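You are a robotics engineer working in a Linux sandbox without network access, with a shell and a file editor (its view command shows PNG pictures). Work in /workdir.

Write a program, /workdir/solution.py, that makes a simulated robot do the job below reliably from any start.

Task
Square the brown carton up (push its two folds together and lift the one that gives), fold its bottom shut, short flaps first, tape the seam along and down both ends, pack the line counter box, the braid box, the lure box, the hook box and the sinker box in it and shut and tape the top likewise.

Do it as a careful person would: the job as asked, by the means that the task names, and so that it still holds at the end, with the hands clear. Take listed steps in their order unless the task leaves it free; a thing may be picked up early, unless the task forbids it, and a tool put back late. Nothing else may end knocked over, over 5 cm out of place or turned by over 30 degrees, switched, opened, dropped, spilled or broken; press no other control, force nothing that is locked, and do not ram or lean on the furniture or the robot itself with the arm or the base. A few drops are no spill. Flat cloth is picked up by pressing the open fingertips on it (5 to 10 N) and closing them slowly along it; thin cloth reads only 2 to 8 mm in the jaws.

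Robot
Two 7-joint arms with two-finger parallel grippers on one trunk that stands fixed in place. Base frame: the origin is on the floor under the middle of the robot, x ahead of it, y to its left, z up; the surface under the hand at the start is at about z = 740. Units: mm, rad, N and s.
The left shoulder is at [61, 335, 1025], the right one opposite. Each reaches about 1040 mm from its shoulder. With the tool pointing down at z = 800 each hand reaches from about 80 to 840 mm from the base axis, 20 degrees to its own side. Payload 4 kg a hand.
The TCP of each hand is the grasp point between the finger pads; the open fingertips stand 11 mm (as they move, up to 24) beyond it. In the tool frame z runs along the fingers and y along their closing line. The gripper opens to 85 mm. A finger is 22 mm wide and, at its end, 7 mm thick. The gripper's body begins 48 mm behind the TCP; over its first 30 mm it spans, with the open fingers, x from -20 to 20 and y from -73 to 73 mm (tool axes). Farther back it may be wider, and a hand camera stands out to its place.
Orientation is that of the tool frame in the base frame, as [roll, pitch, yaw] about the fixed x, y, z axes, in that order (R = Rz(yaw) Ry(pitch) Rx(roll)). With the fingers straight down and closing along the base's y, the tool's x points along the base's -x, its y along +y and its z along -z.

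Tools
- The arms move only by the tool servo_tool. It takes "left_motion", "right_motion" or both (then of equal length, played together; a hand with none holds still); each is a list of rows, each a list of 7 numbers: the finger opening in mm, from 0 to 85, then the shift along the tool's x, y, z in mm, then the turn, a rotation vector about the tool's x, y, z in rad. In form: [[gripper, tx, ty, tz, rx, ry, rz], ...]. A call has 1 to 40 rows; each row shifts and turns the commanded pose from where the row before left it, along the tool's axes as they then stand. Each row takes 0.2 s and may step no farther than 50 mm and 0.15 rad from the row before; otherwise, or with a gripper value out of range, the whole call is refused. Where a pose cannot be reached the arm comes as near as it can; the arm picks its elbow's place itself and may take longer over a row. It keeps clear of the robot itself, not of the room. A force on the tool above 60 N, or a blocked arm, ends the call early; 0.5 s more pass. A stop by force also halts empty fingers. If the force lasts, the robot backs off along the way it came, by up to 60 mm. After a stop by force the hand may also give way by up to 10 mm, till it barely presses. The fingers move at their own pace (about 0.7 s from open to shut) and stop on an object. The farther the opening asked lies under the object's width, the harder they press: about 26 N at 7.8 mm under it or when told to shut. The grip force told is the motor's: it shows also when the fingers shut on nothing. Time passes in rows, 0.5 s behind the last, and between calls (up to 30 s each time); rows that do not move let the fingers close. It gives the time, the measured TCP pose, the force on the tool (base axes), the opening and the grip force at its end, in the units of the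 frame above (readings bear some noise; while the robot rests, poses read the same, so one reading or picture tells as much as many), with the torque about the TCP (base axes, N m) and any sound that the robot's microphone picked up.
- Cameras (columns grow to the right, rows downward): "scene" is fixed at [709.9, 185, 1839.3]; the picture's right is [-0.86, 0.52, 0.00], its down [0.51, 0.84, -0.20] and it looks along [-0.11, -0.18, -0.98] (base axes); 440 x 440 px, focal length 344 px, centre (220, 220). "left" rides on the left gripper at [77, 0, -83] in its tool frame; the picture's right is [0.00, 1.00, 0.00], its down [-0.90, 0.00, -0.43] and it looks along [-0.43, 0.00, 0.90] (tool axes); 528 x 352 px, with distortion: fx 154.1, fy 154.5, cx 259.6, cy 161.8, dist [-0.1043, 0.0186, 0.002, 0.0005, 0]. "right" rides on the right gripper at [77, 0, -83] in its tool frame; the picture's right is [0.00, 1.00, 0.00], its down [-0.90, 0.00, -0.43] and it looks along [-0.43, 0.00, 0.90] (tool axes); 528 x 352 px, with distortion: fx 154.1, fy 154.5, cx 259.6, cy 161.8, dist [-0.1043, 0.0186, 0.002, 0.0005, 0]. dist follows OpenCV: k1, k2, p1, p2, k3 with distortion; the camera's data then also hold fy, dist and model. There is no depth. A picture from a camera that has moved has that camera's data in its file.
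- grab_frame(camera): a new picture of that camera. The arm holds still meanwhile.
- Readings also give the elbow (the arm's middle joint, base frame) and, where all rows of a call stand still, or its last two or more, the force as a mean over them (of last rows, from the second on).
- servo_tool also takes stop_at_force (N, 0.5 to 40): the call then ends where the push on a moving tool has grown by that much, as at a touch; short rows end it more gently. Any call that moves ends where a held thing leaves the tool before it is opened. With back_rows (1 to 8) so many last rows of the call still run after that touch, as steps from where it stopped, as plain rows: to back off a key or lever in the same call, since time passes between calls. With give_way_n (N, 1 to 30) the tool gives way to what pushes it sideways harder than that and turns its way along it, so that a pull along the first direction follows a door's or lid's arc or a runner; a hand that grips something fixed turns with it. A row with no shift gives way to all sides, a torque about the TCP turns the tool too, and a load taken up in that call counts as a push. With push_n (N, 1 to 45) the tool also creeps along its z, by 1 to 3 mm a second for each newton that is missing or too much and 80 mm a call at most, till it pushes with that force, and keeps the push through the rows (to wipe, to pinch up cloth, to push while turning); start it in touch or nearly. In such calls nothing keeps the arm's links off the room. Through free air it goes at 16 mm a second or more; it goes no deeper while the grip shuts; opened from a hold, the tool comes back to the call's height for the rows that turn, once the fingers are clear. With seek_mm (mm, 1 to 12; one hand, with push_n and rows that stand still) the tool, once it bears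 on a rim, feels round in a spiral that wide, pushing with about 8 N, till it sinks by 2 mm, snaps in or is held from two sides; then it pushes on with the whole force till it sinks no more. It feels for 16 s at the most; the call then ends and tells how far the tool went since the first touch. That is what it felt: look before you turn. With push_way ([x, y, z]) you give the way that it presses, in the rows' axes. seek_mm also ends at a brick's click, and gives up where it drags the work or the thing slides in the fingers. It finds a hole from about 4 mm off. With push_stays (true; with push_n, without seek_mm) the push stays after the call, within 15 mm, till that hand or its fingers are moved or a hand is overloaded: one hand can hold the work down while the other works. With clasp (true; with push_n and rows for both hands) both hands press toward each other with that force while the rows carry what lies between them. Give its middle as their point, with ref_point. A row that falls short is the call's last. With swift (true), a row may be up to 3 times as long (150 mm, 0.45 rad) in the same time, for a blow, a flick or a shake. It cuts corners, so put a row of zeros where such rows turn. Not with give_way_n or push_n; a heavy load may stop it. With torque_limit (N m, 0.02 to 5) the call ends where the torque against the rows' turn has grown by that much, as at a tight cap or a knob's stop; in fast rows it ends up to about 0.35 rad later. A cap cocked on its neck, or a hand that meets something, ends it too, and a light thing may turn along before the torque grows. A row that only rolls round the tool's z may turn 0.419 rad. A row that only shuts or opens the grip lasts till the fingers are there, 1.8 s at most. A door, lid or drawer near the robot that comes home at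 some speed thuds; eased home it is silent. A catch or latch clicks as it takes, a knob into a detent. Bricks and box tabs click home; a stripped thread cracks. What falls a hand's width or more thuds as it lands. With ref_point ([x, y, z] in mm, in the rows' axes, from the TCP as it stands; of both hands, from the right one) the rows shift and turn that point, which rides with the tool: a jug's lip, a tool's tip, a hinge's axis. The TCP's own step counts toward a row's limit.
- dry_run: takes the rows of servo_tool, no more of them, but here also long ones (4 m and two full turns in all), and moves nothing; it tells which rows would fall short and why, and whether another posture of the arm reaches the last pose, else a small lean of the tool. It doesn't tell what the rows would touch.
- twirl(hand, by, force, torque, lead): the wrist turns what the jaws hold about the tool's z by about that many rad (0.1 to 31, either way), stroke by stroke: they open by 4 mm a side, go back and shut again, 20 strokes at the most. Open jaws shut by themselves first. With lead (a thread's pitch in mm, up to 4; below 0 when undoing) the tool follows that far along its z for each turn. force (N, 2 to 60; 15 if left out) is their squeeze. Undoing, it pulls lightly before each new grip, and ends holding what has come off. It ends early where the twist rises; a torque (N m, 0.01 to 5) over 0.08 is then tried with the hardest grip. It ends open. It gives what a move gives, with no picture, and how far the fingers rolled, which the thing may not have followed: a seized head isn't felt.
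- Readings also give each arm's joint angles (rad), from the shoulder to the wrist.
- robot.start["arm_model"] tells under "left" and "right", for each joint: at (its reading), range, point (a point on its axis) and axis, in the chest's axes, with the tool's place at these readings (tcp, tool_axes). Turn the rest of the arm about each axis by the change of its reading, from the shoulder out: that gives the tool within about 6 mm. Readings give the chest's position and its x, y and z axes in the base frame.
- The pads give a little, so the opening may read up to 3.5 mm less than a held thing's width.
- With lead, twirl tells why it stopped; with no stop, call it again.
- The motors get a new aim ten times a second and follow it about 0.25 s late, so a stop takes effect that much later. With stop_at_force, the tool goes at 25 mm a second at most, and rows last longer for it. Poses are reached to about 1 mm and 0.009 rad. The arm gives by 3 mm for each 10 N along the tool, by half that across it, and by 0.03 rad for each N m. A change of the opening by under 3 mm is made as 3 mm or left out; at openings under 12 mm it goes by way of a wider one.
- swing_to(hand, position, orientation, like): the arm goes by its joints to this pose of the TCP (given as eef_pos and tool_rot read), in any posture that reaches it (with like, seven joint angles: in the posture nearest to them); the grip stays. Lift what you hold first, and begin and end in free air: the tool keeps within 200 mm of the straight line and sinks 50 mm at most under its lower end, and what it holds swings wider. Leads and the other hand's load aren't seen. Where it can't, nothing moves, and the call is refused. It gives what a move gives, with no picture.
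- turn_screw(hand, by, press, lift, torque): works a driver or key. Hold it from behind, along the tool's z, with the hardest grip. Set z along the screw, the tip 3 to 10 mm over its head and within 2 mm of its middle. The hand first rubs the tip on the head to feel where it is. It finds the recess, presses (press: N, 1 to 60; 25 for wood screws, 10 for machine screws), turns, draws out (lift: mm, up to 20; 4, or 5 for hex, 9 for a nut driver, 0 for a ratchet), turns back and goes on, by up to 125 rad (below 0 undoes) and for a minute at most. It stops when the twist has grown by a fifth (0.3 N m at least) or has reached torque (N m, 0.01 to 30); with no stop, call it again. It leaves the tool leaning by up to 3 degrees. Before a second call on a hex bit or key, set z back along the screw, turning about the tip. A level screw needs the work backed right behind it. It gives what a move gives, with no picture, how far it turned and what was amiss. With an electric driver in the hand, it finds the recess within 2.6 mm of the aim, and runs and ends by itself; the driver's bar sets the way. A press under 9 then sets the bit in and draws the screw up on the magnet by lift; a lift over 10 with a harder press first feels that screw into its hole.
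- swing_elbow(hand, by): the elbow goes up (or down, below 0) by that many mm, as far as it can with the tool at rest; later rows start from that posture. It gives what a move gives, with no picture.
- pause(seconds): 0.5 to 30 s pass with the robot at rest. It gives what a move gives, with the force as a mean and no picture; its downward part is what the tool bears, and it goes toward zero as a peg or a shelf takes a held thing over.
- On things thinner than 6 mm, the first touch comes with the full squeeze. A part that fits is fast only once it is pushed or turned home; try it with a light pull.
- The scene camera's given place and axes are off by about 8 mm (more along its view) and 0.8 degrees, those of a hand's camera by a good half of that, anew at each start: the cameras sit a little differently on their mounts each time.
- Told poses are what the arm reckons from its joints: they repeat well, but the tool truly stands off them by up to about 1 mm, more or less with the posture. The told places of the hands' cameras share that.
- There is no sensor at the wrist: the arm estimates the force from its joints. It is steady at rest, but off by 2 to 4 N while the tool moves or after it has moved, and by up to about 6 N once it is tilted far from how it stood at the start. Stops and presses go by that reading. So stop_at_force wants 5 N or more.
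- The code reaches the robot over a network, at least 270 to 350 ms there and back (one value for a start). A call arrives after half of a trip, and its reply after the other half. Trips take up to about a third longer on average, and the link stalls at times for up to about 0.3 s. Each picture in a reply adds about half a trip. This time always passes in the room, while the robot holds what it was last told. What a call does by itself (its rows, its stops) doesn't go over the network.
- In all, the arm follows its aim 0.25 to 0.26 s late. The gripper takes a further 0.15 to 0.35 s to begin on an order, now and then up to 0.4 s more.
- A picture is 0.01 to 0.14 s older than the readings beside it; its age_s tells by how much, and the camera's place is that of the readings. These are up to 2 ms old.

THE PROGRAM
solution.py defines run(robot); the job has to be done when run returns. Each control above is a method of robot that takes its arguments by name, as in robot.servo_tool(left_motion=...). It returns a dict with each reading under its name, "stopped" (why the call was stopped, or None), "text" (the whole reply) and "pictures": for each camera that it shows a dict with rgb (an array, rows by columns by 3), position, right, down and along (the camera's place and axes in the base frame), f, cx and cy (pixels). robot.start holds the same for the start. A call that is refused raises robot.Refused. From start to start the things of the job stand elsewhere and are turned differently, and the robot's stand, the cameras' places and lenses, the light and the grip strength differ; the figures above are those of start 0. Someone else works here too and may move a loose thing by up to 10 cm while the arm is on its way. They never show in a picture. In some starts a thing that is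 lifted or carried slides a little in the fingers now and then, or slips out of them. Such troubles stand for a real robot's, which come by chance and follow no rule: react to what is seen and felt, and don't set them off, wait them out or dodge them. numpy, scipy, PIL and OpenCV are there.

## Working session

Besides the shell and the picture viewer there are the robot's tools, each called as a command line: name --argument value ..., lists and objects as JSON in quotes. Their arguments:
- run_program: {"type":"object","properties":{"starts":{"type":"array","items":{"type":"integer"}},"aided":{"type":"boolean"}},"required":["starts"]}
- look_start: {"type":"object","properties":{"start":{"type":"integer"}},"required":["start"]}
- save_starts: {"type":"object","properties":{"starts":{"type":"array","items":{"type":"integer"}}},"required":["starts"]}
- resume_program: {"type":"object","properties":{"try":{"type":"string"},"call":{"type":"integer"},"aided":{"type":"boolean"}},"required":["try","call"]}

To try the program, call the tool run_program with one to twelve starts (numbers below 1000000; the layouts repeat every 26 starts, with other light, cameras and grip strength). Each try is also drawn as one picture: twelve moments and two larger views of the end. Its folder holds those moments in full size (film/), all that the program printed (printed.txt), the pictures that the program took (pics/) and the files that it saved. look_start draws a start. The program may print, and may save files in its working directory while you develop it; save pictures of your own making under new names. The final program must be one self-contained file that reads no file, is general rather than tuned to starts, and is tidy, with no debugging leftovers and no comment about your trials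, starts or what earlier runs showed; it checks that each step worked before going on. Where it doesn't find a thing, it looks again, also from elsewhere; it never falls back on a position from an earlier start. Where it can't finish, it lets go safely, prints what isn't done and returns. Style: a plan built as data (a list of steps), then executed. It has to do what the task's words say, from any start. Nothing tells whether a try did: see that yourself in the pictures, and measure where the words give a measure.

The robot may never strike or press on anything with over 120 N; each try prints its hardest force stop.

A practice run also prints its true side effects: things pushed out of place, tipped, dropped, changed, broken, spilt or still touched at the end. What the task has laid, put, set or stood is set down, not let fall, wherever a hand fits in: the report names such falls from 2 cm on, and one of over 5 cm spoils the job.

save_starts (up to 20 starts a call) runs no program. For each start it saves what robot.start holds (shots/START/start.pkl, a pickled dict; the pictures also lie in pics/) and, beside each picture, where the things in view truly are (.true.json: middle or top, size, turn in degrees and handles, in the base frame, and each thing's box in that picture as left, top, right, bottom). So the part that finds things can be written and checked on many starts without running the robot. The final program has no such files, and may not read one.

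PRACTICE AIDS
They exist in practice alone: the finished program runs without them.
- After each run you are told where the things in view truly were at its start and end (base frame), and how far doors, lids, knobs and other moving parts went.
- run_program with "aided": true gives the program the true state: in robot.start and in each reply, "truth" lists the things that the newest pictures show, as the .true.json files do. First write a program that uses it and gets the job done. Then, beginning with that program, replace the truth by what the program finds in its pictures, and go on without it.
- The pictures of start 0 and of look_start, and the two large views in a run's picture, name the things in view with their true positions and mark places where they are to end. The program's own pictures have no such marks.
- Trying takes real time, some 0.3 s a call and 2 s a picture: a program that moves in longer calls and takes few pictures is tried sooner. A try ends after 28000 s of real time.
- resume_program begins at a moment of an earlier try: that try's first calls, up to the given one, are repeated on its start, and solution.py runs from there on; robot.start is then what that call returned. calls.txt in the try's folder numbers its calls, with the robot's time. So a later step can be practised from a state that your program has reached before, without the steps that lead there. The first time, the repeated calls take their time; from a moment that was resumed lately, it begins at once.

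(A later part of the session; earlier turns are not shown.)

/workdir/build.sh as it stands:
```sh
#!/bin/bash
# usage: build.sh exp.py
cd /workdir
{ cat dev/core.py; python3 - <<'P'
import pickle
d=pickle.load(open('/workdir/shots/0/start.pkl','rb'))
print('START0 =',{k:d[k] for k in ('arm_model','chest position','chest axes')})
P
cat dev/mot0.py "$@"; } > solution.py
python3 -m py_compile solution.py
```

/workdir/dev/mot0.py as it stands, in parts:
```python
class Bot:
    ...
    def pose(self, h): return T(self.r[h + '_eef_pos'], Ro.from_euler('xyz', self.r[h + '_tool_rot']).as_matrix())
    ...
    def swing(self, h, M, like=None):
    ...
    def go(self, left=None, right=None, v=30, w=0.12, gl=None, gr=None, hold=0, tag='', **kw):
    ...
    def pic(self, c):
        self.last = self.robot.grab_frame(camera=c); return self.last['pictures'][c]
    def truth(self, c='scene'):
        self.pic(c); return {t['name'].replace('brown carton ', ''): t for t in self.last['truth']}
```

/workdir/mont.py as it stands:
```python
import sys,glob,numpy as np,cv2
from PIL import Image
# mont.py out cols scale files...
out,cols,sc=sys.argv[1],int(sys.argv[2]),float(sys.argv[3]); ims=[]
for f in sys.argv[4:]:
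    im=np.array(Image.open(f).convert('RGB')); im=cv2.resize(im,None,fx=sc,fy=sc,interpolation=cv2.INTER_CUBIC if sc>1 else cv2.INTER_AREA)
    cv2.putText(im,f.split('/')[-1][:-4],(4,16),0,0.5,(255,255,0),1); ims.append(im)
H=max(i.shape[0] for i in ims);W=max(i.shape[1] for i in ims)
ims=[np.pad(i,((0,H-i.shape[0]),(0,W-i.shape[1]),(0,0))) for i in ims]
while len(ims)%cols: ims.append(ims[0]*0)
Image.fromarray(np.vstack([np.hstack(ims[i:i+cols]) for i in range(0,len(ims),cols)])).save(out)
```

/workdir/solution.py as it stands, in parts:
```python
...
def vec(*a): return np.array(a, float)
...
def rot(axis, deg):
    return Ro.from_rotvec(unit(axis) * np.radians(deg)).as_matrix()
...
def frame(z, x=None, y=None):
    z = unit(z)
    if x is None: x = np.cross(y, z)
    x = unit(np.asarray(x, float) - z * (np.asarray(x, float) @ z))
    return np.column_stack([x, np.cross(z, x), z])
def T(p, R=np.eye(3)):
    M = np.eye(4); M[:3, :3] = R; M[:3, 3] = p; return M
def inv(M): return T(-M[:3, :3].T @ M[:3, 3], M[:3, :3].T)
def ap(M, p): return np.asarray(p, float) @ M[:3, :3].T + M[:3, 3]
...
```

run_program --starts '[4]' --aided true

```text
start 4: the program ran to its end; ended at 63 s after 28 calls; force stops 0; side effects: pc gun is still touched; picture: runs/007_start4/film.png
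truly, at the start (base frame, mm): line counter box middle [513.0, -251.0, 760.0], turned 64.0 degrees; brown carton inside top [619.0, 230.0, 818.0], turned -135.0 degrees; braid box middle [497.0, -80.0, 758.0], turned -42.0 degrees; lure box middle [428.0, -128.0, 754.0], turned 106.0 degrees; hook box middle [606.0, -115.0, 752.0], turned -115.0 degrees; sinker box middle [336.0, 93.0, 754.0], turned 129.0 degrees; brown carton left bottom flap middle [615.0, 283.0, 748.0], turned to 0.0 degrees (shut 90.0, open 0.0); brown carton front bottom flap middle [588.0, 261.0, 742.0], turned to 0.0 degrees (shut 90.0, open 0.0); brown carton back bottom flap middle [482.0, 155.0, 751.0], turned to 0.0 degrees (shut 90.0, open 0.0); brown carton left wall middle [675.0, 223.0, 748.0], turned to 2.0 degrees (shut 90.0, open 0.0); brown carton back wall middle [545.0, 92.0, 751.0], turned to 178.0 degrees (shut 90.0, open 0.0); brown carton left top flap middle [735.0, 163.0, 748.0], turned to 0.0 degrees (shut 90.0, open 0.0); brown carton front top flap middle [713.0, 135.0, 742.0], turned to 0.0 degrees (shut 90.0, open 0.0); brown carton back top flap middle [607.0, 29.0, 751.0], turned to 0.0 degrees (shut 90.0, open 0.0)
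truly, at the end (base frame, mm): line counter box middle [513.0, -251.0, 760.0], turned 64.0 degrees; brown carton inside top [619.0, 230.0, 818.0], turned -135.0 degrees; braid box middle [497.0, -80.0, 758.0], turned -42.0 degrees; lure box middle [428.0, -128.0, 754.0], turned 106.0 degrees; hook box middle [606.0, -115.0, 752.0], turned -115.0 degrees; sinker box middle [336.0, 93.0, 754.0], turned 129.0 degrees; red tape gun middle [531.0, 201.0, 909.0], turned -45.0 degrees; brown carton right top flap middle [580.0, 7.0, 744.0], turned to -0.1 degrees (shut 90.0, open 0.0); brown carton back top flap middle [607.0, 29.0, 751.0], turned to 0.5 degrees (shut 90.0, open 0.0); brown carton back bottom flap middle [482.0, 155.0, 751.0], turned to 0.0 degrees (shut 90.0, open 0.0); brown carton back wall middle [545.0, 92.0, 751.0], turned to 178.0 degrees (shut 90.0, open 0.0); brown carton front bottom flap middle [588.0, 261.0, 742.0], turned to 0.0 degrees (shut 90.0, open 0.0); brown carton right bottom flap middle [460.0, 127.0, 744.0], turned to -0.0 degrees (shut 90.0, open 0.0); brown carton left bottom flap middle [615.0, 283.0, 748.0], turned to 0.0 degrees (shut 90.0, open 0.0); brown carton left wall middle [675.0, 223.0, 748.0], turned to 2.0 degrees (shut 90.0, open 0.0); brown carton front top flap middle [713.0, 135.0, 742.0], turned to 0.0 degrees (shut 90.0, open 0.0)
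truly, parts that move: brown carton left bottom flap turns from 90 (shut) to 0 (open) degrees: 0 at the start, 0 to 0 on the way, 0 at the end; brown carton front bottom flap turns from 90 (shut) to 0 (open) degrees: 0 at the start, 0 to 0 on the way, 0 at the end; brown carton back bottom flap turns from 90 (shut) to 0 (open) degrees: 0 at the start, 0 to 0 on the way, 0 at the end; brown carton left wall turns from 90 (shut) to 0 (open) degrees: 2 at the start, 2 to 2 on the way, 2 at the end; brown carton back wall turns from 90 (shut) to 0 (open) degrees: 178 at the start, 178 to 178 on the way, 178 at the end; brown carton left top flap turns from 90 (shut) to 0 (open) degrees: 0 at the start, 0 to 0 on the way, 0 at the end; brown carton front top flap turns from 90 (shut) to 0 (open) degrees: 0 at the start, 0 to 0 on the way, 0 at the end; brown carton back top flap turns from 90 (shut) to 0 (open) degrees: 0 at the start, 0 to 0.6 on the way, 0.5 at the end
7 -0.5 -0.2] F [ 2.6 -1.3 -2.4] g 22.4 
work t 22.8   l: p [579. 153. 949.] e [ 0.7 -0.3  0.1] F [ 1.3  2.  -1.5] g 22.4 
swing right [ 0.22  0.77 -0.1   2.49  0.44 -1.18  0.12] [ 0.2   0.77 -0.12  2.49  0.43 -1.17  0.14] (np.float64(0.5099019513592342), np.float64(0.004273877077506566))
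free roller [661.2  70.  790.1] F None M [0.07, 0.32, -0.03] g 22.4 []
770 roller [659.9  70.  770.1] F [1.29, -0.43, -2.14] M [0.16, 0.34, -0.03] g 22.4 []
766 roller [661.3  69.5 767.6] F [2.03, -0.23, -0.87] M [0.08, 0.25, 0.1] g 22.4 []
764 roller [661.9  68.6 767.2] F [1.98, 0.22, 1.97] M [-0.24, 0.05, 0.12] g 22.1 []
762 roller [662.2  67.7 767. ] F [1.92, 1.01, 5.09] M [-0.4, 0.05, 0.01] g 22.1 []
760 roller [663.2  66.7 766.9] F [0.91, 1.04, 6.59] M [-0.56, 0.01, -0.08] g 22.1 []
758 roller [664.3  65.6 766.5] F [1.01, 1.73, 8.42] M [-0.74, -0.16, -0.18] g 22.4 []
drag roller [650.7  77.8 766.6] F [1.77, 2.37, 6.12] M [-0.68, -0.68, -0.42] g 22.4 []
drag roller [636.5  91.8 766.8] F [1.81, -0.03, 7.68] M [-0.63, -0.51, -0.22] g 22.4 []
drag roller [623.2 106.4 767. ] F [1.52, 0.35, 5.37] M [-0.55, -0.65, -0.24] g 22.4 []
drag roller [609.3 120.4 767. ] F [0.51, 0.85, 6.59] M [-0.53, -0.61, -0.22] g 22.4 []
drag roller [594.6 134.4 767. ] F [0.3, -0.89, 6.46] M [-0.5, -0.42, -0.26] g 22.4 []
 t 55.4  ['left hand out of reach, approached as far as the arm can: row 1 (row 1: joint 4 at its end (1 is at the shoulder); short by 4.0 mm and 0.0 rad)'] l: p [508. 223. 921.] e [ 14.4 -14.9   4.6] F [ 1.2 -0.2  7.2] g 22.4 
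drag roller [593.  136.2 766.4] F None M [-0.55, -0.44, -0.16] g 22.4 []
 t 58.0  ['left hand out of reach, approached as far as the arm can: row 2 (row 2: joint 4 at its end (1 is at the shoulder); short by 4.0 mm and 0.0 rad)'] l: p [501. 231. 924.] e [ 14.6 -14.8 -12.5] F [2.  0.8 3.3] g 22.4 
up roller [584.1 145.8 766.9] F None M [-0.32, -0.07, -0.23] g 22.4 []
 t 60.3  ['left hand out of reach, approached as far as the arm can: row 2 (row 2: joint 4, 6 at its end (1 is at the shoulder); short by 6.0 mm and 0.0 rad)'] l: p [498. 235. 930.] e [ 18.8 -17.8 -27. ] F [-0.2  0.2 -1.9] g 22.4 
up roller [578.1 153.1 769.1] F None M [-0.02, 0.2, -0.19] g 22.4 []
 t 61.6  ['left hand out of reach, approached as far as the arm can: row 2 (row 2: joint 4, 6 at its end (1 is at the shoulder); short by 8.0 mm and 0.0 rad)'] l: p [496. 237. 936.] e [ 23.7 -22.7 -40.5] F [ 1.7  1.8 -2.1] g 22.4 
up roller [576.1 155.5 775.5] F None M [0.05, 0.35, -0.29] g 22.4 []
```

```bash
cd /workdir; R=runs/007_start4; python3 mont.py v/a.png 3 1.0 $(ls $R/pics/*right.png | tail -3) $(ls $R/pics/*scene.png | tail -1) $(ls $R/pics/*left.png | tail -1) $R/film/11*
```

```text
(no output)
```

View /workdir/v/a.png

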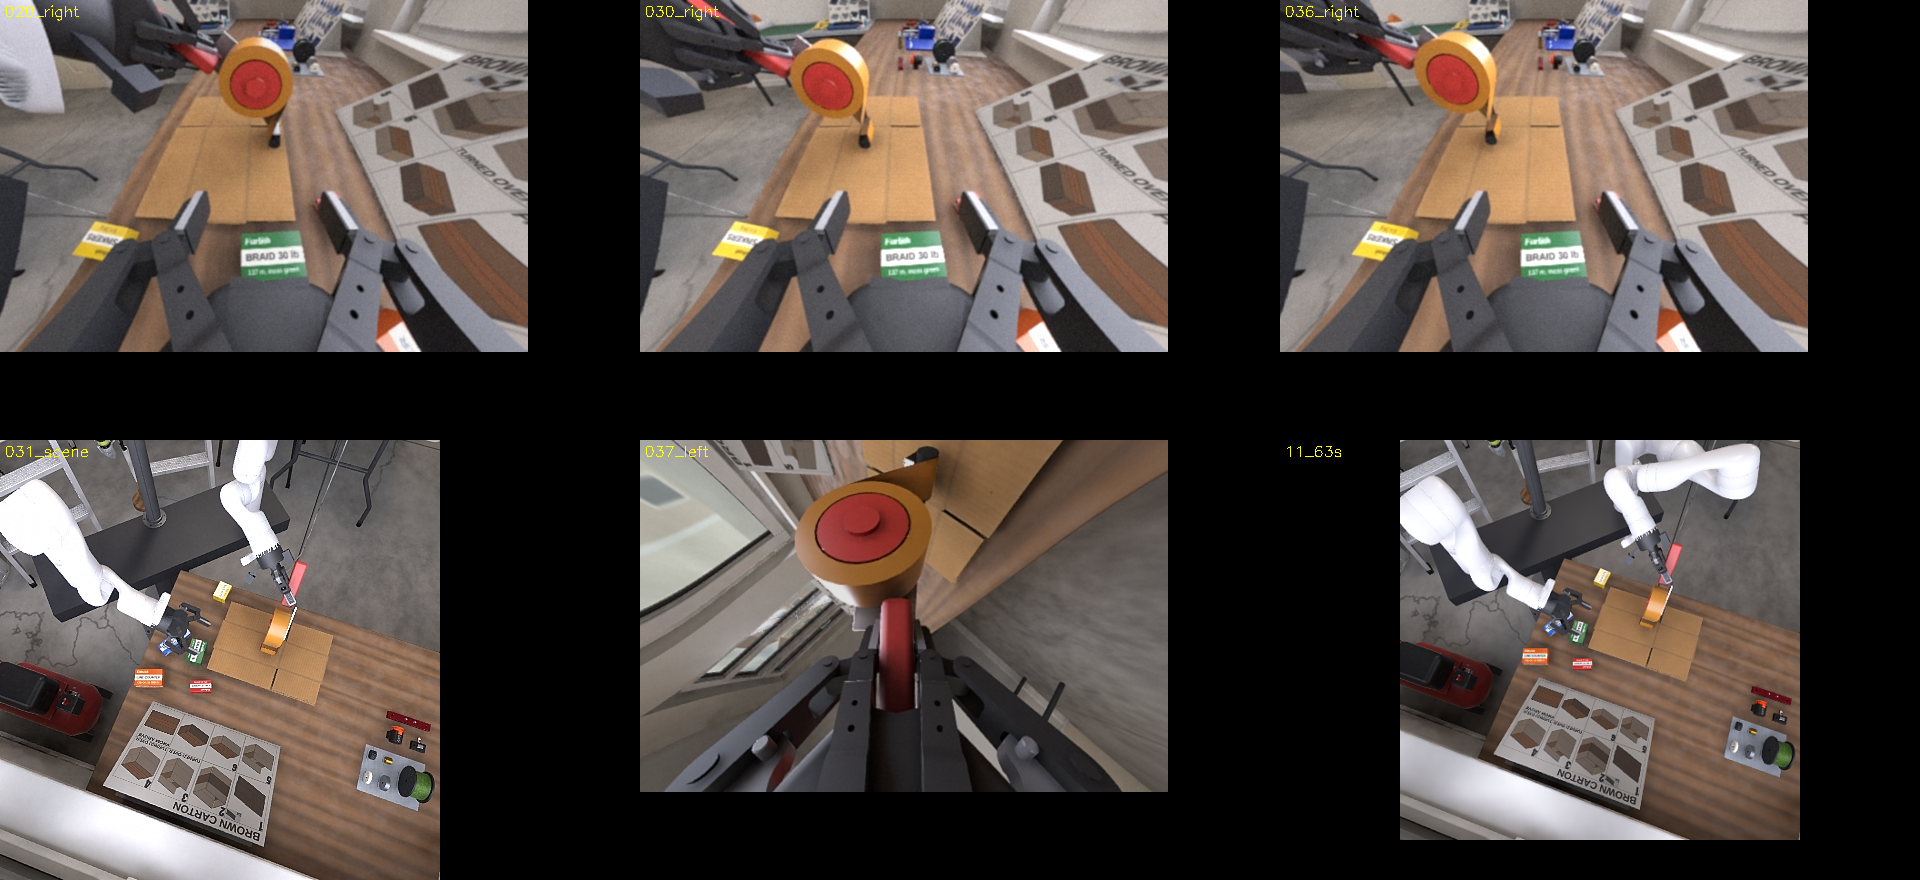

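```bash
cd /workdir
cat >> dev/mot0.py <<'E'
    def state(self, tag='', c='scene', full=False):
        t = self.truth(c)
        s = ' '.join(f"{''.join(w[0] for w in k.split())}={v['now']:.0f}" for k, v in sorted(t.items()) if 'now' in v)
        i = t.get('inside', {})
        print(tag, s, 'in', i.get('top'), i.get('yaw'))
        if full:
            for k, v in sorted(t.items()):
                if 'now' in v: print('   ', k, v['centre'], v['pivot'], v['axis'])
        return t
def flat_frame(t):
    i = t['inside']; a = np.radians(i['yaw'] + 180); ex = vec(np.cos(a), np.sin(a), 0); ey = np.cross(Z, ex)
    o = np.array(i['top']) - 260 * ex - 44 * ey; o[2] = 740
    return T(o, np.column_stack([ex, ey, Z]))
def tipat(p, R, local=(0, 0, 24)): return T(np.asarray(p, float) - R @ np.asarray(local, float), R)
E
cat > dev/e4.py <<'E'
def run(robot):
    b=Bot(robot)
    t=b.state('start'); C=flat_frame(t)
    def near(x,z,lean=0): return C@tipat((x,0,z),rot(Y,-lean)@frame(-Z,x=-X),(-11,0,20))
    def far(x,z,lean=0): return C@tipat((x,0,z),rot(Y,lean)@frame(-Z,x=X),(-11,0,20))
    b.go(gl=50,gr=50,hold=2)
    b.swing('left',far(385,150)); b.swing('right',near(-15,150))
    b.go(left=far(385,12),right=near(-15,12))
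    b.go(left=far(385,-10),stop_at_force=6,v=3,tag='ltouch'); print(ap(inv(C)@b.pose('left'),(0,0,0)))
    zl=ap(inv(C)@b.pose('left'),(-11,0,20))[2]+3
    b.go(right=near(-15,-10),stop_at_force=6,v=3,tag='rtouch'); print(ap(inv(C)@b.pose('right'),(0,0,0)))
    zr=ap(inv(C)@b.pose('right'),(-11,0,20))[2]+3
    b.go(left=far(385,zl),right=near(-15,zr))
    def rep(s):
        print(s,*[f"{h[0]} {ap(inv(C)@b.pose(h),(-11,0,20)).round(0)} F {(C[:3,:3].T@b.r[h+'_mean force']).round(1)}" for h in ('left','right')])
    b.go(left=far(372,zl),right=near(-4,zr),v=4,hold=3); rep('in')
    for x in (-2,0,2,4):
        b.go(left=far(371,zl),right=near(x,zr),v=4,hold=3); rep(x)
    b.state('pushed')
    for a in (5,10,20,30,45,60,75):
        r=146; A=np.radians(a)
        b.go(left=far(371,zl+a*0.1,a*0.3),right=near(150-r*np.cos(A),zr+r*np.sin(A),a*0.3),v=8,hold=3); rep(a)
        if a in (10,30,60,75): b.state(a)
    b.pic('left'); b.pic('right')
E
sed -i 's/rot(Y,-lean)@frame(-Z,x=-X)/rot(Y,-lean)@frame(-Z,x=-X)/' dev/e4.py; ./build.sh dev/e4.py; python3 -c "
from solution import *
print((rot(Y,-20)@frame(-Z,x=-X))[:,2])"
```

```text
[ 0.34  0.   -0.94]
```

run_program --starts '[3]' --aided true

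```text
start 3: the program ran to its end; ended at 48 s after 27 calls; force stops 0; side effects: pc carton right is still touched; pc carton left is still touched; picture: runs/008_start3/film.png
truly, at the start (base frame, mm): line counter box middle [485.0, -221.0, 760.0], turned -37.0 degrees; brown carton inside top [535.0, 264.0, 818.0], turned -135.0 degrees; braid box middle [423.0, -109.0, 758.0], turned -115.0 degrees; lure box middle [678.0, -30.0, 754.0], turned -95.0 degrees; hook box middle [344.0, -64.0, 752.0], turned -113.0 degrees; sinker box middle [293.0, 20.0, 754.0], turned -136.0 degrees; brown carton left bottom flap middle [532.0, 317.0, 748.0], turned to 0.0 degrees (shut 90.0, open 0.0); brown carton front bottom flap middle [504.0, 295.0, 742.0], turned to 0.0 degrees (shut 90.0, open 0.0); brown carton left wall middle [592.0, 257.0, 748.0], turned to 2.0 degrees (shut 90.0, open 0.0); brown carton back top flap middle [523.0, 63.0, 751.0], turned to 0.0 degrees (shut 90.0, open 0.0); brown carton back wall middle [460.0, 126.0, 751.0], turned to 178.0 degrees (shut 90.0, open 0.0); brown carton left top flap middle [651.0, 196.0, 748.0], turned to 0.0 degrees (shut 90.0, open 0.0); brown carton back bottom flap middle [398.0, 189.0, 751.0], turned to 0.0 degrees (shut 90.0, open 0.0); brown carton front top flap middle [629.0, 169.0, 742.0], turned to 0.0 degrees (shut 90.0, open 0.0)
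truly, at the end (base frame, mm): brown carton middle [567.0, 233.0, 766.0], turned -135.0 degrees; line counter box middle [485.0, -221.0, 760.0], turned -37.0 degrees; braid box middle [423.0, -109.0, 758.0], turned -115.0 degrees; lure box middle [678.0, -30.0, 754.0], turned -95.0 degrees; hook box middle [344.0, -64.0, 752.0], turned -113.0 degrees; sinker box middle [293.0, 20.0, 754.0], turned -136.0 degrees; brown carton right wall middle [471.0, 137.0, 853.0], turned to 62.1 degrees (shut 90.0, open 0.0); brown carton left wall middle [627.0, 293.0, 823.0], turned to 62.1 degrees (shut 90.0, open 0.0); brown carton right bottom flap middle [411.0, 197.0, 853.0], turned to -0.0 degrees (shut 90.0, open 0.0); brown carton right top flap middle [531.0, 77.0, 853.0], turned to -0.0 degrees (shut 90.0, open 0.0); brown carton left bottom flap middle [567.0, 354.0, 823.0], turned to 0.0 degrees (shut 90.0, open 0.0); brown carton left top flap middle [687.0, 233.0, 823.0], turned to 0.0 degrees (shut 90.0, open 0.0); brown carton back wall middle [532.0, 198.0, 910.0], turned to 117.9 degrees (shut 90.0, open 0.0); brown carton back bottom flap middle [469.0, 261.0, 911.0], turned to 0.0 degrees (shut 90.0, open 0.0); brown carton back top flap middle [594.0, 135.0, 910.0], turned to 0.0 degrees (shut 90.0, open 0.0); brown carton front bottom flap middle [504.0, 296.0, 766.0], turned to 0.0 degrees (shut 90.0, open 0.0)
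truly, parts that move: brown carton left bottom flap turns from 90 (shut) to 0 (open) degrees: 0 at the start, 0 to 0 on the way, 0 at the end; brown carton front bottom flap turns from 90 (shut) to 0 (open) degrees: 0 at the start, 0 to 0 on the way, 0 at the end; brown carton left wall turns from 90 (shut) to 0 (open) degrees: 2 at the start, 2 to 62.1 on the way, 62.1 at the end; brown carton back top flap turns from 90 (shut) to 0 (open) degrees: 0 at the start, 0 to 0 on the way, 0 at the end; brown carton back wall turns from 90 (shut) to 0 (open) degrees: 178 at the start, 117.9 to 178 on the way, 117.9 at the end; brown carton left top flap turns from 90 (shut) to 0 (open) degrees: 0 at the start, 0 to 0 on the way, 0 at the end; brown carton back bottom flap turns from 90 (shut) to 0 (open) degrees: 0 at the start, 0 to 0 on the way, 0 at the end; brown carton front top flap turns from 90 (shut) to 0 (open) degrees: 0 at the start, 0 to 0 on the way, -0 at the end
start bbf=0 btf=0 bw=178 fbf=0 ftf=0 lbf=0 ltf=0 lw=2 in [535.0, 264.0, 818.0] -135.0
swing left [ 0.02  0.8   0.03  1.08 -0.03  1.26 -0.77] [ 0.02  0.8   0.06  1.08 -0.04  1.25 -0.75] (np.float64(0.8044940031671005), np.float64(0.0028788421148235694))
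swing right [ 0.3   0.72 -0.97  1.61  0.64  1.16  2.51] [ 0.3   0.73 -0.97  1.61  0.64  1.16  2.51] (np.float64(0.3203105098237698), np.float64(0.002273109179172585))
ltouch t 16.2 stopped in row 7 (left hand): the force on the tool changed by as much as was asked; the commanded pose now lies on the row's line, as far along as the tool got  l: p [662. 329. 761.] e [-0.2 -0.3 10.8] F [ 0.5 -2.3  1.3] g 50.3 
[395.69  -0.05  20.8 ]
rtouch t 18.4 stopped in row 7 (right hand): the force on the tool changed by as much as was asked; the commanded pose now lies on the row's line, as far along as the tool got  r: p [364.  30. 761.] e [-0.4 -0.3 10.8] F [-0.5  0.  -0.5] g 50.3 
[-26.45   0.09  20.8 ]
in l [373.  -0.   4.] F [-0.2 -0.1  0. ] r [-3.  0.  4.] F [-0.9  0.6 -1. ]
-2 l [371.  -0.   4.] F [ 0.4 -1.2  0. ] r [-2.  0.  4.] F [-0.3  0.6 -0.8]
0 l [371.  -0.   4.] F [ 0.5 -1.3  0. ] r [ 0. -1.  4.] F [ 0.6  0.5 -1.7]
2 l [372.  -0.   4.] F [ 1.1 -1.5  0.2] r [ 2. -0.  4.] F [-0.7 -0.4 -0.6]
4 l [373.  -0.   4.] F [ 0.9 -1.4  0.8] r [3. 0. 4.] F [-2.8 -0.3 -0.8]
pushed bbf=0 btf=0 bw=178 fbf=-0 ftf=0 lbf=0 ltf=0 lw=2 in [537.0, 266.0, 819.0] -135.0
5 l [373.  -0.   4.] F [ 2.7 -1.6 -1.4] r [ 3. -0. 16.] F [-3.2  0.5 -1.9]
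10 l [373.   0.   4.] F [ 3.8 -0.6 -1.8] r [ 5.  0. 28.] F [-3.3  1.4 -3. ]
10 bbf=0 btf=0 bw=178 fbf=0 ftf=-0 lbf=0 ltf=0 lw=2 in [540.0, 270.0, 825.0] -135.0
20 l [376.   1.   6.] F [ 7.  -2.6 -1.8] r [ 9.  0. 52.] F [-7.  -0.6 -1.5]
30 l [379.   2.   7.] F [11.7 -1.4 -2.8] r [17.  1. 75.] F [-12.2   0.8   0.9]
30 bbf=0 btf=0 bw=178 fbf=0 ftf=-0 lbf=0 ltf=0 lw=2 in [551.0, 284.0, 840.0] -135.0
45 l [390.   5.   8.] F [24.4 -2.  -7.3] r [ 34.   1. 106.] F [-24.7  -0.2   5.5]
60 l [373.   1.   9.] F [ 5.8 -1.7 -2.9] r [ 77.   0. 131.] F [-5.6  0.2  1.7]
60 bbf=0 btf=0 bw=135 fbf=0 ftf=-0 lbf=0 ltf=0 lw=45 rtf=-0 in [545.0, 276.0, 841.0] -135.0
75 l [373.   0.  11.] F [ 3.5 -1.4 -2.4] r [111.  -0. 145.] F [-5.6 -0.4 -1. ]
75 bbf=0 btf=0 bw=118 fbf=0 ftf=-0 lbf=0 ltf=0 lw=62 rbf=-0 rtf=-0 in [543.0, 273.0, 840.0] -135.0
```

```bash
cd /workdir; tail -3 runs/008_start3/calls.txt; cat > dev/e5.py <<'E'
def run(robot):
    b=Bot(robot)
    t=b.state('start'); C=flat_frame(t)
    def near(x,z,lean=0): return C@tipat((x,0,z),rot(Y,-lean)@frame(-Z,x=-X),(-11,0,20))
    def far(x,z,lean=0): return C@tipat((x,0,z),rot(Y,lean)@frame(-Z,x=X),(-11,0,20))
    b.go(gl=50,gr=50,hold=2)
    b.swing('left',far(385,150)); b.swing('right',near(-15,150))
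    b.go(left=far(385,3),right=near(-15,3))
    def rep(s):
        t=b.truth(); Ci=inv(C)
        w=' '.join(f"{k[0]}w {ap(Ci,t[k]['pivot'])[::2].round(0)} {t[k]['now']:.0f}" for k in ('right wall','back wall','left wall') if k in t)
        print(s,*[f"{h[0]} {ap(Ci@b.pose(h),(-11,0,20))[::2].round(0)} F {(C[:3,:3].T@b.r[h+'_mean force'])[::2].round(1)}" for h in ('left','right')],w)
    b.go(left=far(374,3),right=near(2,3),v=4,hold=3)
    for x in (6,9,12,15,18,22):
        b.go(left=far(374,3),right=near(x,3),v=4,hold=3); rep(x)
    for a in (10,20,30,45,60,75,90,105):
        r=138; A=np.radians(a)
        b.go(left=far(374,3+a*0.1,a*0.45),right=near(158-r*np.cos(A),3+r*np.sin(A),a*0.3),v=8,hold=3); rep(a)
    for x in (170,150,130,100,70):
        b.go(right=near(x,130,30),v=8,hold=3); rep('back')
    b.r=robot.pause(seconds=10); rep('wait')
    b.pic('left'); b.pic('right')
E
./build.sh dev/e5.py
```

```text
25 46.8 s grab_frame
26 47.3 s grab_frame
27 47.9 s grab_frame
```

run_program --starts '[3]' --aided true

```text
start 3: the program ran to its end; ended at 84 s after 48 calls; force stops 0; side effects: pc carton right is still touched; pc carton left is still touched; picture: runs/009_start3/film.png
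truly, at the start (base frame, mm): line counter box middle [485.0, -221.0, 760.0], turned -37.0 degrees; brown carton inside top [535.0, 264.0, 818.0], turned -135.0 degrees; braid box middle [423.0, -109.0, 758.0], turned -115.0 degrees; lure box middle [678.0, -30.0, 754.0], turned -95.0 degrees; hook box middle [344.0, -64.0, 752.0], turned -113.0 degrees; sinker box middle [293.0, 20.0, 754.0], turned -136.0 degrees; brown carton left bottom flap middle [532.0, 317.0, 748.0], turned to 0.0 degrees (shut 90.0, open 0.0); brown carton front bottom flap middle [504.0, 295.0, 742.0], turned to 0.0 degrees (shut 90.0, open 0.0); brown carton left wall middle [592.0, 257.0, 748.0], turned to 2.0 degrees (shut 90.0, open 0.0); brown carton back top flap middle [523.0, 63.0, 751.0], turned to 0.0 degrees (shut 90.0, open 0.0); brown carton back wall middle [460.0, 126.0, 751.0], turned to 178.0 degrees (shut 90.0, open 0.0); brown carton left top flap middle [651.0, 196.0, 748.0], turned to 0.0 degrees (shut 90.0, open 0.0); brown carton back bottom flap middle [398.0, 189.0, 751.0], turned to 0.0 degrees (shut 90.0, open 0.0); brown carton front top flap middle [629.0, 169.0, 742.0], turned to 0.0 degrees (shut 90.0, open 0.0)
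truly, at the end (base frame, mm): brown carton middle [563.0, 237.0, 746.0], turned -134.0 degrees; line counter box middle [485.0, -221.0, 760.0], turned -37.0 degrees; braid box middle [423.0, -109.0, 758.0], turned -115.0 degrees; lure box middle [678.0, -30.0, 754.0], turned -95.0 degrees; hook box middle [344.0, -64.0, 752.0], turned -113.0 degrees; sinker box middle [293.0, 20.0, 754.0], turned -136.0 degrees; brown carton left wall middle [613.0, 288.0, 808.0], turned to 55.5 degrees (shut 90.0, open 0.0); brown carton right wall middle [457.0, 129.0, 814.0], turned to 55.5 degrees (shut 90.0, open 0.0); brown carton left bottom flap middle [552.0, 348.0, 808.0], turned to 0.0 degrees (shut 90.0, open 0.0); brown carton left top flap middle [674.0, 229.0, 808.0], turned to 0.0 degrees (shut 90.0, open 0.0); brown carton right top flap middle [518.0, 70.0, 813.0], turned to -0.0 degrees (shut 90.0, open 0.0); brown carton right bottom flap middle [396.0, 188.0, 813.0], turned to 0.0 degrees (shut 90.0, open 0.0); brown carton back wall middle [507.0, 180.0, 876.0], turned to 124.5 degrees (shut 90.0, open 0.0); brown carton back top flap middle [571.0, 118.0, 876.0], turned to 0.0 degrees (shut 90.0, open 0.0); brown carton front bottom flap middle [500.0, 300.0, 746.0], turned to -0.0 degrees (shut 90.0, open 0.0); brown carton front top flap middle [627.0, 175.0, 746.0], turned to 0.6 degrees (shut 90.0, open 0.0)
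truly, parts that move: brown carton left bottom flap turns from 90 (shut) to 0 (open) degrees: 0 at the start, 0 to 0 on the way, 0 at the end; brown carton front bottom flap turns from 90 (shut) to 0 (open) degrees: 0 at the start, 0 to 0 on the way, -0 at the end; brown carton left wall turns from 90 (shut) to 0 (open) degrees: 2 at the start, 2 to 92 on the way, 55.5 at the end; brown carton back top flap turns from 90 (shut) to 0 (open) degrees: 0 at the start, 0 to 0 on the way, 0 at the end; brown carton back wall turns from 90 (shut) to 0 (open) degrees: 178 at the start, 88.1 to 178 on the way, 124.5 at the end; brown carton left top flap turns from 90 (shut) to 0 (open) degrees: 0 at the start, 0 to 0 on the way, 0 at the end; brown carton back bottom flap turns from 90 (shut) to 0 (open) degrees: 0 at the start, 0 to 0 on the way, 0 at the end; brown carton front top flap turns from 90 (shut) to 0 (open) degrees: 0 at the start, 0 to 0.6 on the way, 0.6 at the end
1  0.64  1.16  2.51] [ 0.3   0.73 -0.97  1.61  0.64  1.16  2.51] (np.float64(0.41411102175410025), np.float64(0.002273109179172585))
6 l [375.   3.] F [-0.5 -0.1] r [5. 3.] F [-1.8 -0.4] bw [5. 8.] 178 lw [225.   9.] 2
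9 l [376.   4.] F [2.5 0.8] r [7. 2.] F [-5.3  0.2] bw [6. 8.] 178 lw [227.  10.] 2
12 l [378.   4.] F [6.5 0. ] r [9. 2.] F [-7.1 -0.2] bw [8. 8.] 178 lw [228.  10.] 2
15 l [380.   5.] F [7.3 0.5] r [10.  2.] F [-10.1   0.3] bw [10.  7.] 178 lw [230.  10.] 2
18 l [381.   5.] F [9.4 1.1] r [12.  1.] F [-12.6   0. ] bw [12.  7.] 178 lw [232.  10.] 2
22 l [384.   6.] F [13.3  0.6] r [14.  1.] F [-14.9   0. ] bw [15.  7.] 178 lw [235.  10.] 2
10 l [384.   6.] F [12.9 -0.8] r [15. 25.] F [-13.2  -0.7] bw [15. 30.] 178 lw [235.  20.] 2
20 l [386.   6.] F [15.3 -1.6] r [20. 47.] F [-17.5  -0.2] bw [20. 53.] 178 lw [238.  29.] 2
30 l [390.   6.] F [21.4 -4.5] r [27. 69.] F [-21.2   2.2] bw [27. 75.] 178 lw [244.  38.] 2
45 l [400.   7.] F [30.6 -4.2] r [44. 99.] F [-33.5   6. ] bw [ 44. 105.] 178 lw [257.  51.] 2
 t 42.8 stopped in row 7 (right hand): the held thing left the tool; the commanded pose is now the measured one  l: p [661. 327. 764.] e [0.8 0.1 1.9] F [ 1.5 -2.9 -0.4] g 50.0 r: p [433. 100. 878.] e [-0.1 -0.   0.4] F [-0.7 -2.1 -1.7] g 50.3 
60 l [375.  11.] F [-0.3  1.8] r [ 89. 123.] F [-2.  -1.1] bw [ 82. 156.] 122 lw [302. 142.] 58
75 l [376.  13.] F [2.6 3.6] r [122. 137.] F [-3.3 -0.7] bw [111. 183.] 115 lw [329. 156.] 65
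90 l [374.  14.] F [5.4 6. ] r [158. 142.] F [-4.2  0.2] rw [161.  80.] 72 bw [161. 230.] 108 lw [372. 164.] 72
105 l [374.  14.] F [39.6  0.5] r [177. 136.] F [-41.2  11.7] rw [162.  78.] 91 bw [206. 221.] 89 lw [417. 161.] 91
 t 60.3 stopped in row 7 (right hand): the held thing left the tool; the commanded pose is now the measured one  r: p [486. 154. 881.] e [-2.9 -1.5 -0.7] F [-1.5 -2.2 -0.5] g 50.3 
back l [369.  15.] F [6.8 9.2] r [167. 129.] F [-5.6  0.5] rw [154.  69.] 92 bw [195. 213.] 88 lw [409. 161.] 92
back l [370.  15.] F [0.4 2.5] r [151. 131.] F [-1.9 -0.9] rw [155.  69.] 76 bw [156. 219.] 104 lw [370. 165.] 76
back l [370.  15.] F [-0.1  3.2] r [131. 130.] F [ 1.3 -2.4] bw [107. 213.] 124 lw [319. 156.] 56
back l [370.  15.] F [-0.7  3.2] r [102. 130.] F [-0.2 -1.8] bw [ 83. 177.] 124 lw [300. 146.] 56
back l [370.  15.] F [-0.6  3.7] r [ 71. 130.] F [ 0.5 -1.7] bw [ 70. 138.] 124 lw [291. 130.] 56
wait l [370.  15.] F [-0.5  3.8] r [ 71. 130.] F [ 0.5 -1.8] bw [ 70. 138.] 124 lw [291. 130.] 56
```

```bash
cd /workdir
cat > dev/e6.py <<'E'
def run(robot):
    b=Bot(robot)
    t=b.state('start'); C=flat_frame(t)
    key=[round(v) for v in t['inside']['top'][:2]]
    V={535:0,619:1,577:2,556:3,608:4,631:5}[key[0]]; print('VARIANT',V)
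    def near(x,z,lean=0): return C@tipat((x,0,z),rot(Y,-lean)@frame(-Z,x=-X),(-11,0,20))
    def far(x,z,lean=0): return C@tipat((x,0,z),rot(Y,lean)@frame(-Z,x=X),(-11,0,20))
    b.go(gl=50,gr=50,hold=2)
    nl={1:-15,2:-15}.get(V,0); fl={5:-15}.get(V,0)
    b.swing('left',far(385,150)); b.swing('right',near(-8,150))
    b.go(left=far(378,2,fl),right=near(-6,2,nl))
    def rep(s):
        t=b.truth(); Ci=inv(C)
        w=' '.join(f"{k[0]}w {ap(Ci,t[k]['pivot'])[::2].round(0)} {t[k]['now']:.0f}" for k in ('back wall','left wall') if k in t)
        print(s,*[f"{h[0]} {ap(Ci@b.pose(h),(-11,0,20))[::2].round(0)} F {(C[:3,:3].T@b.r[h+'_force'])[::2].round(0)}" for h in ('left','right')],w)
        return max([min(t[k]['now'],180-t[k]['now']) for k in ('back wall','left wall') if k in t]+[0])
    b.go(left=far(366,2,fl),right=near(10,2,nl),v=4,hold=3)
    zn,zf={2:(40,2),3:(2,50),4:(22,22),5:(2,50)}.get(V,(2,2))
    if V==2: nl=-25
    if V==5: fl=-25
    b.go(left=far(366,zf,fl),right=near(12,zn,nl),v=4,hold=3)
    for k in range(8):
        b.go(left=far(366-3*k,zf,fl),right=near(12+3*k,zn,nl),v=2,hold=3)
        if rep(k)>10: break
E
./build.sh dev/e6.py
```

```text
(no output)
```

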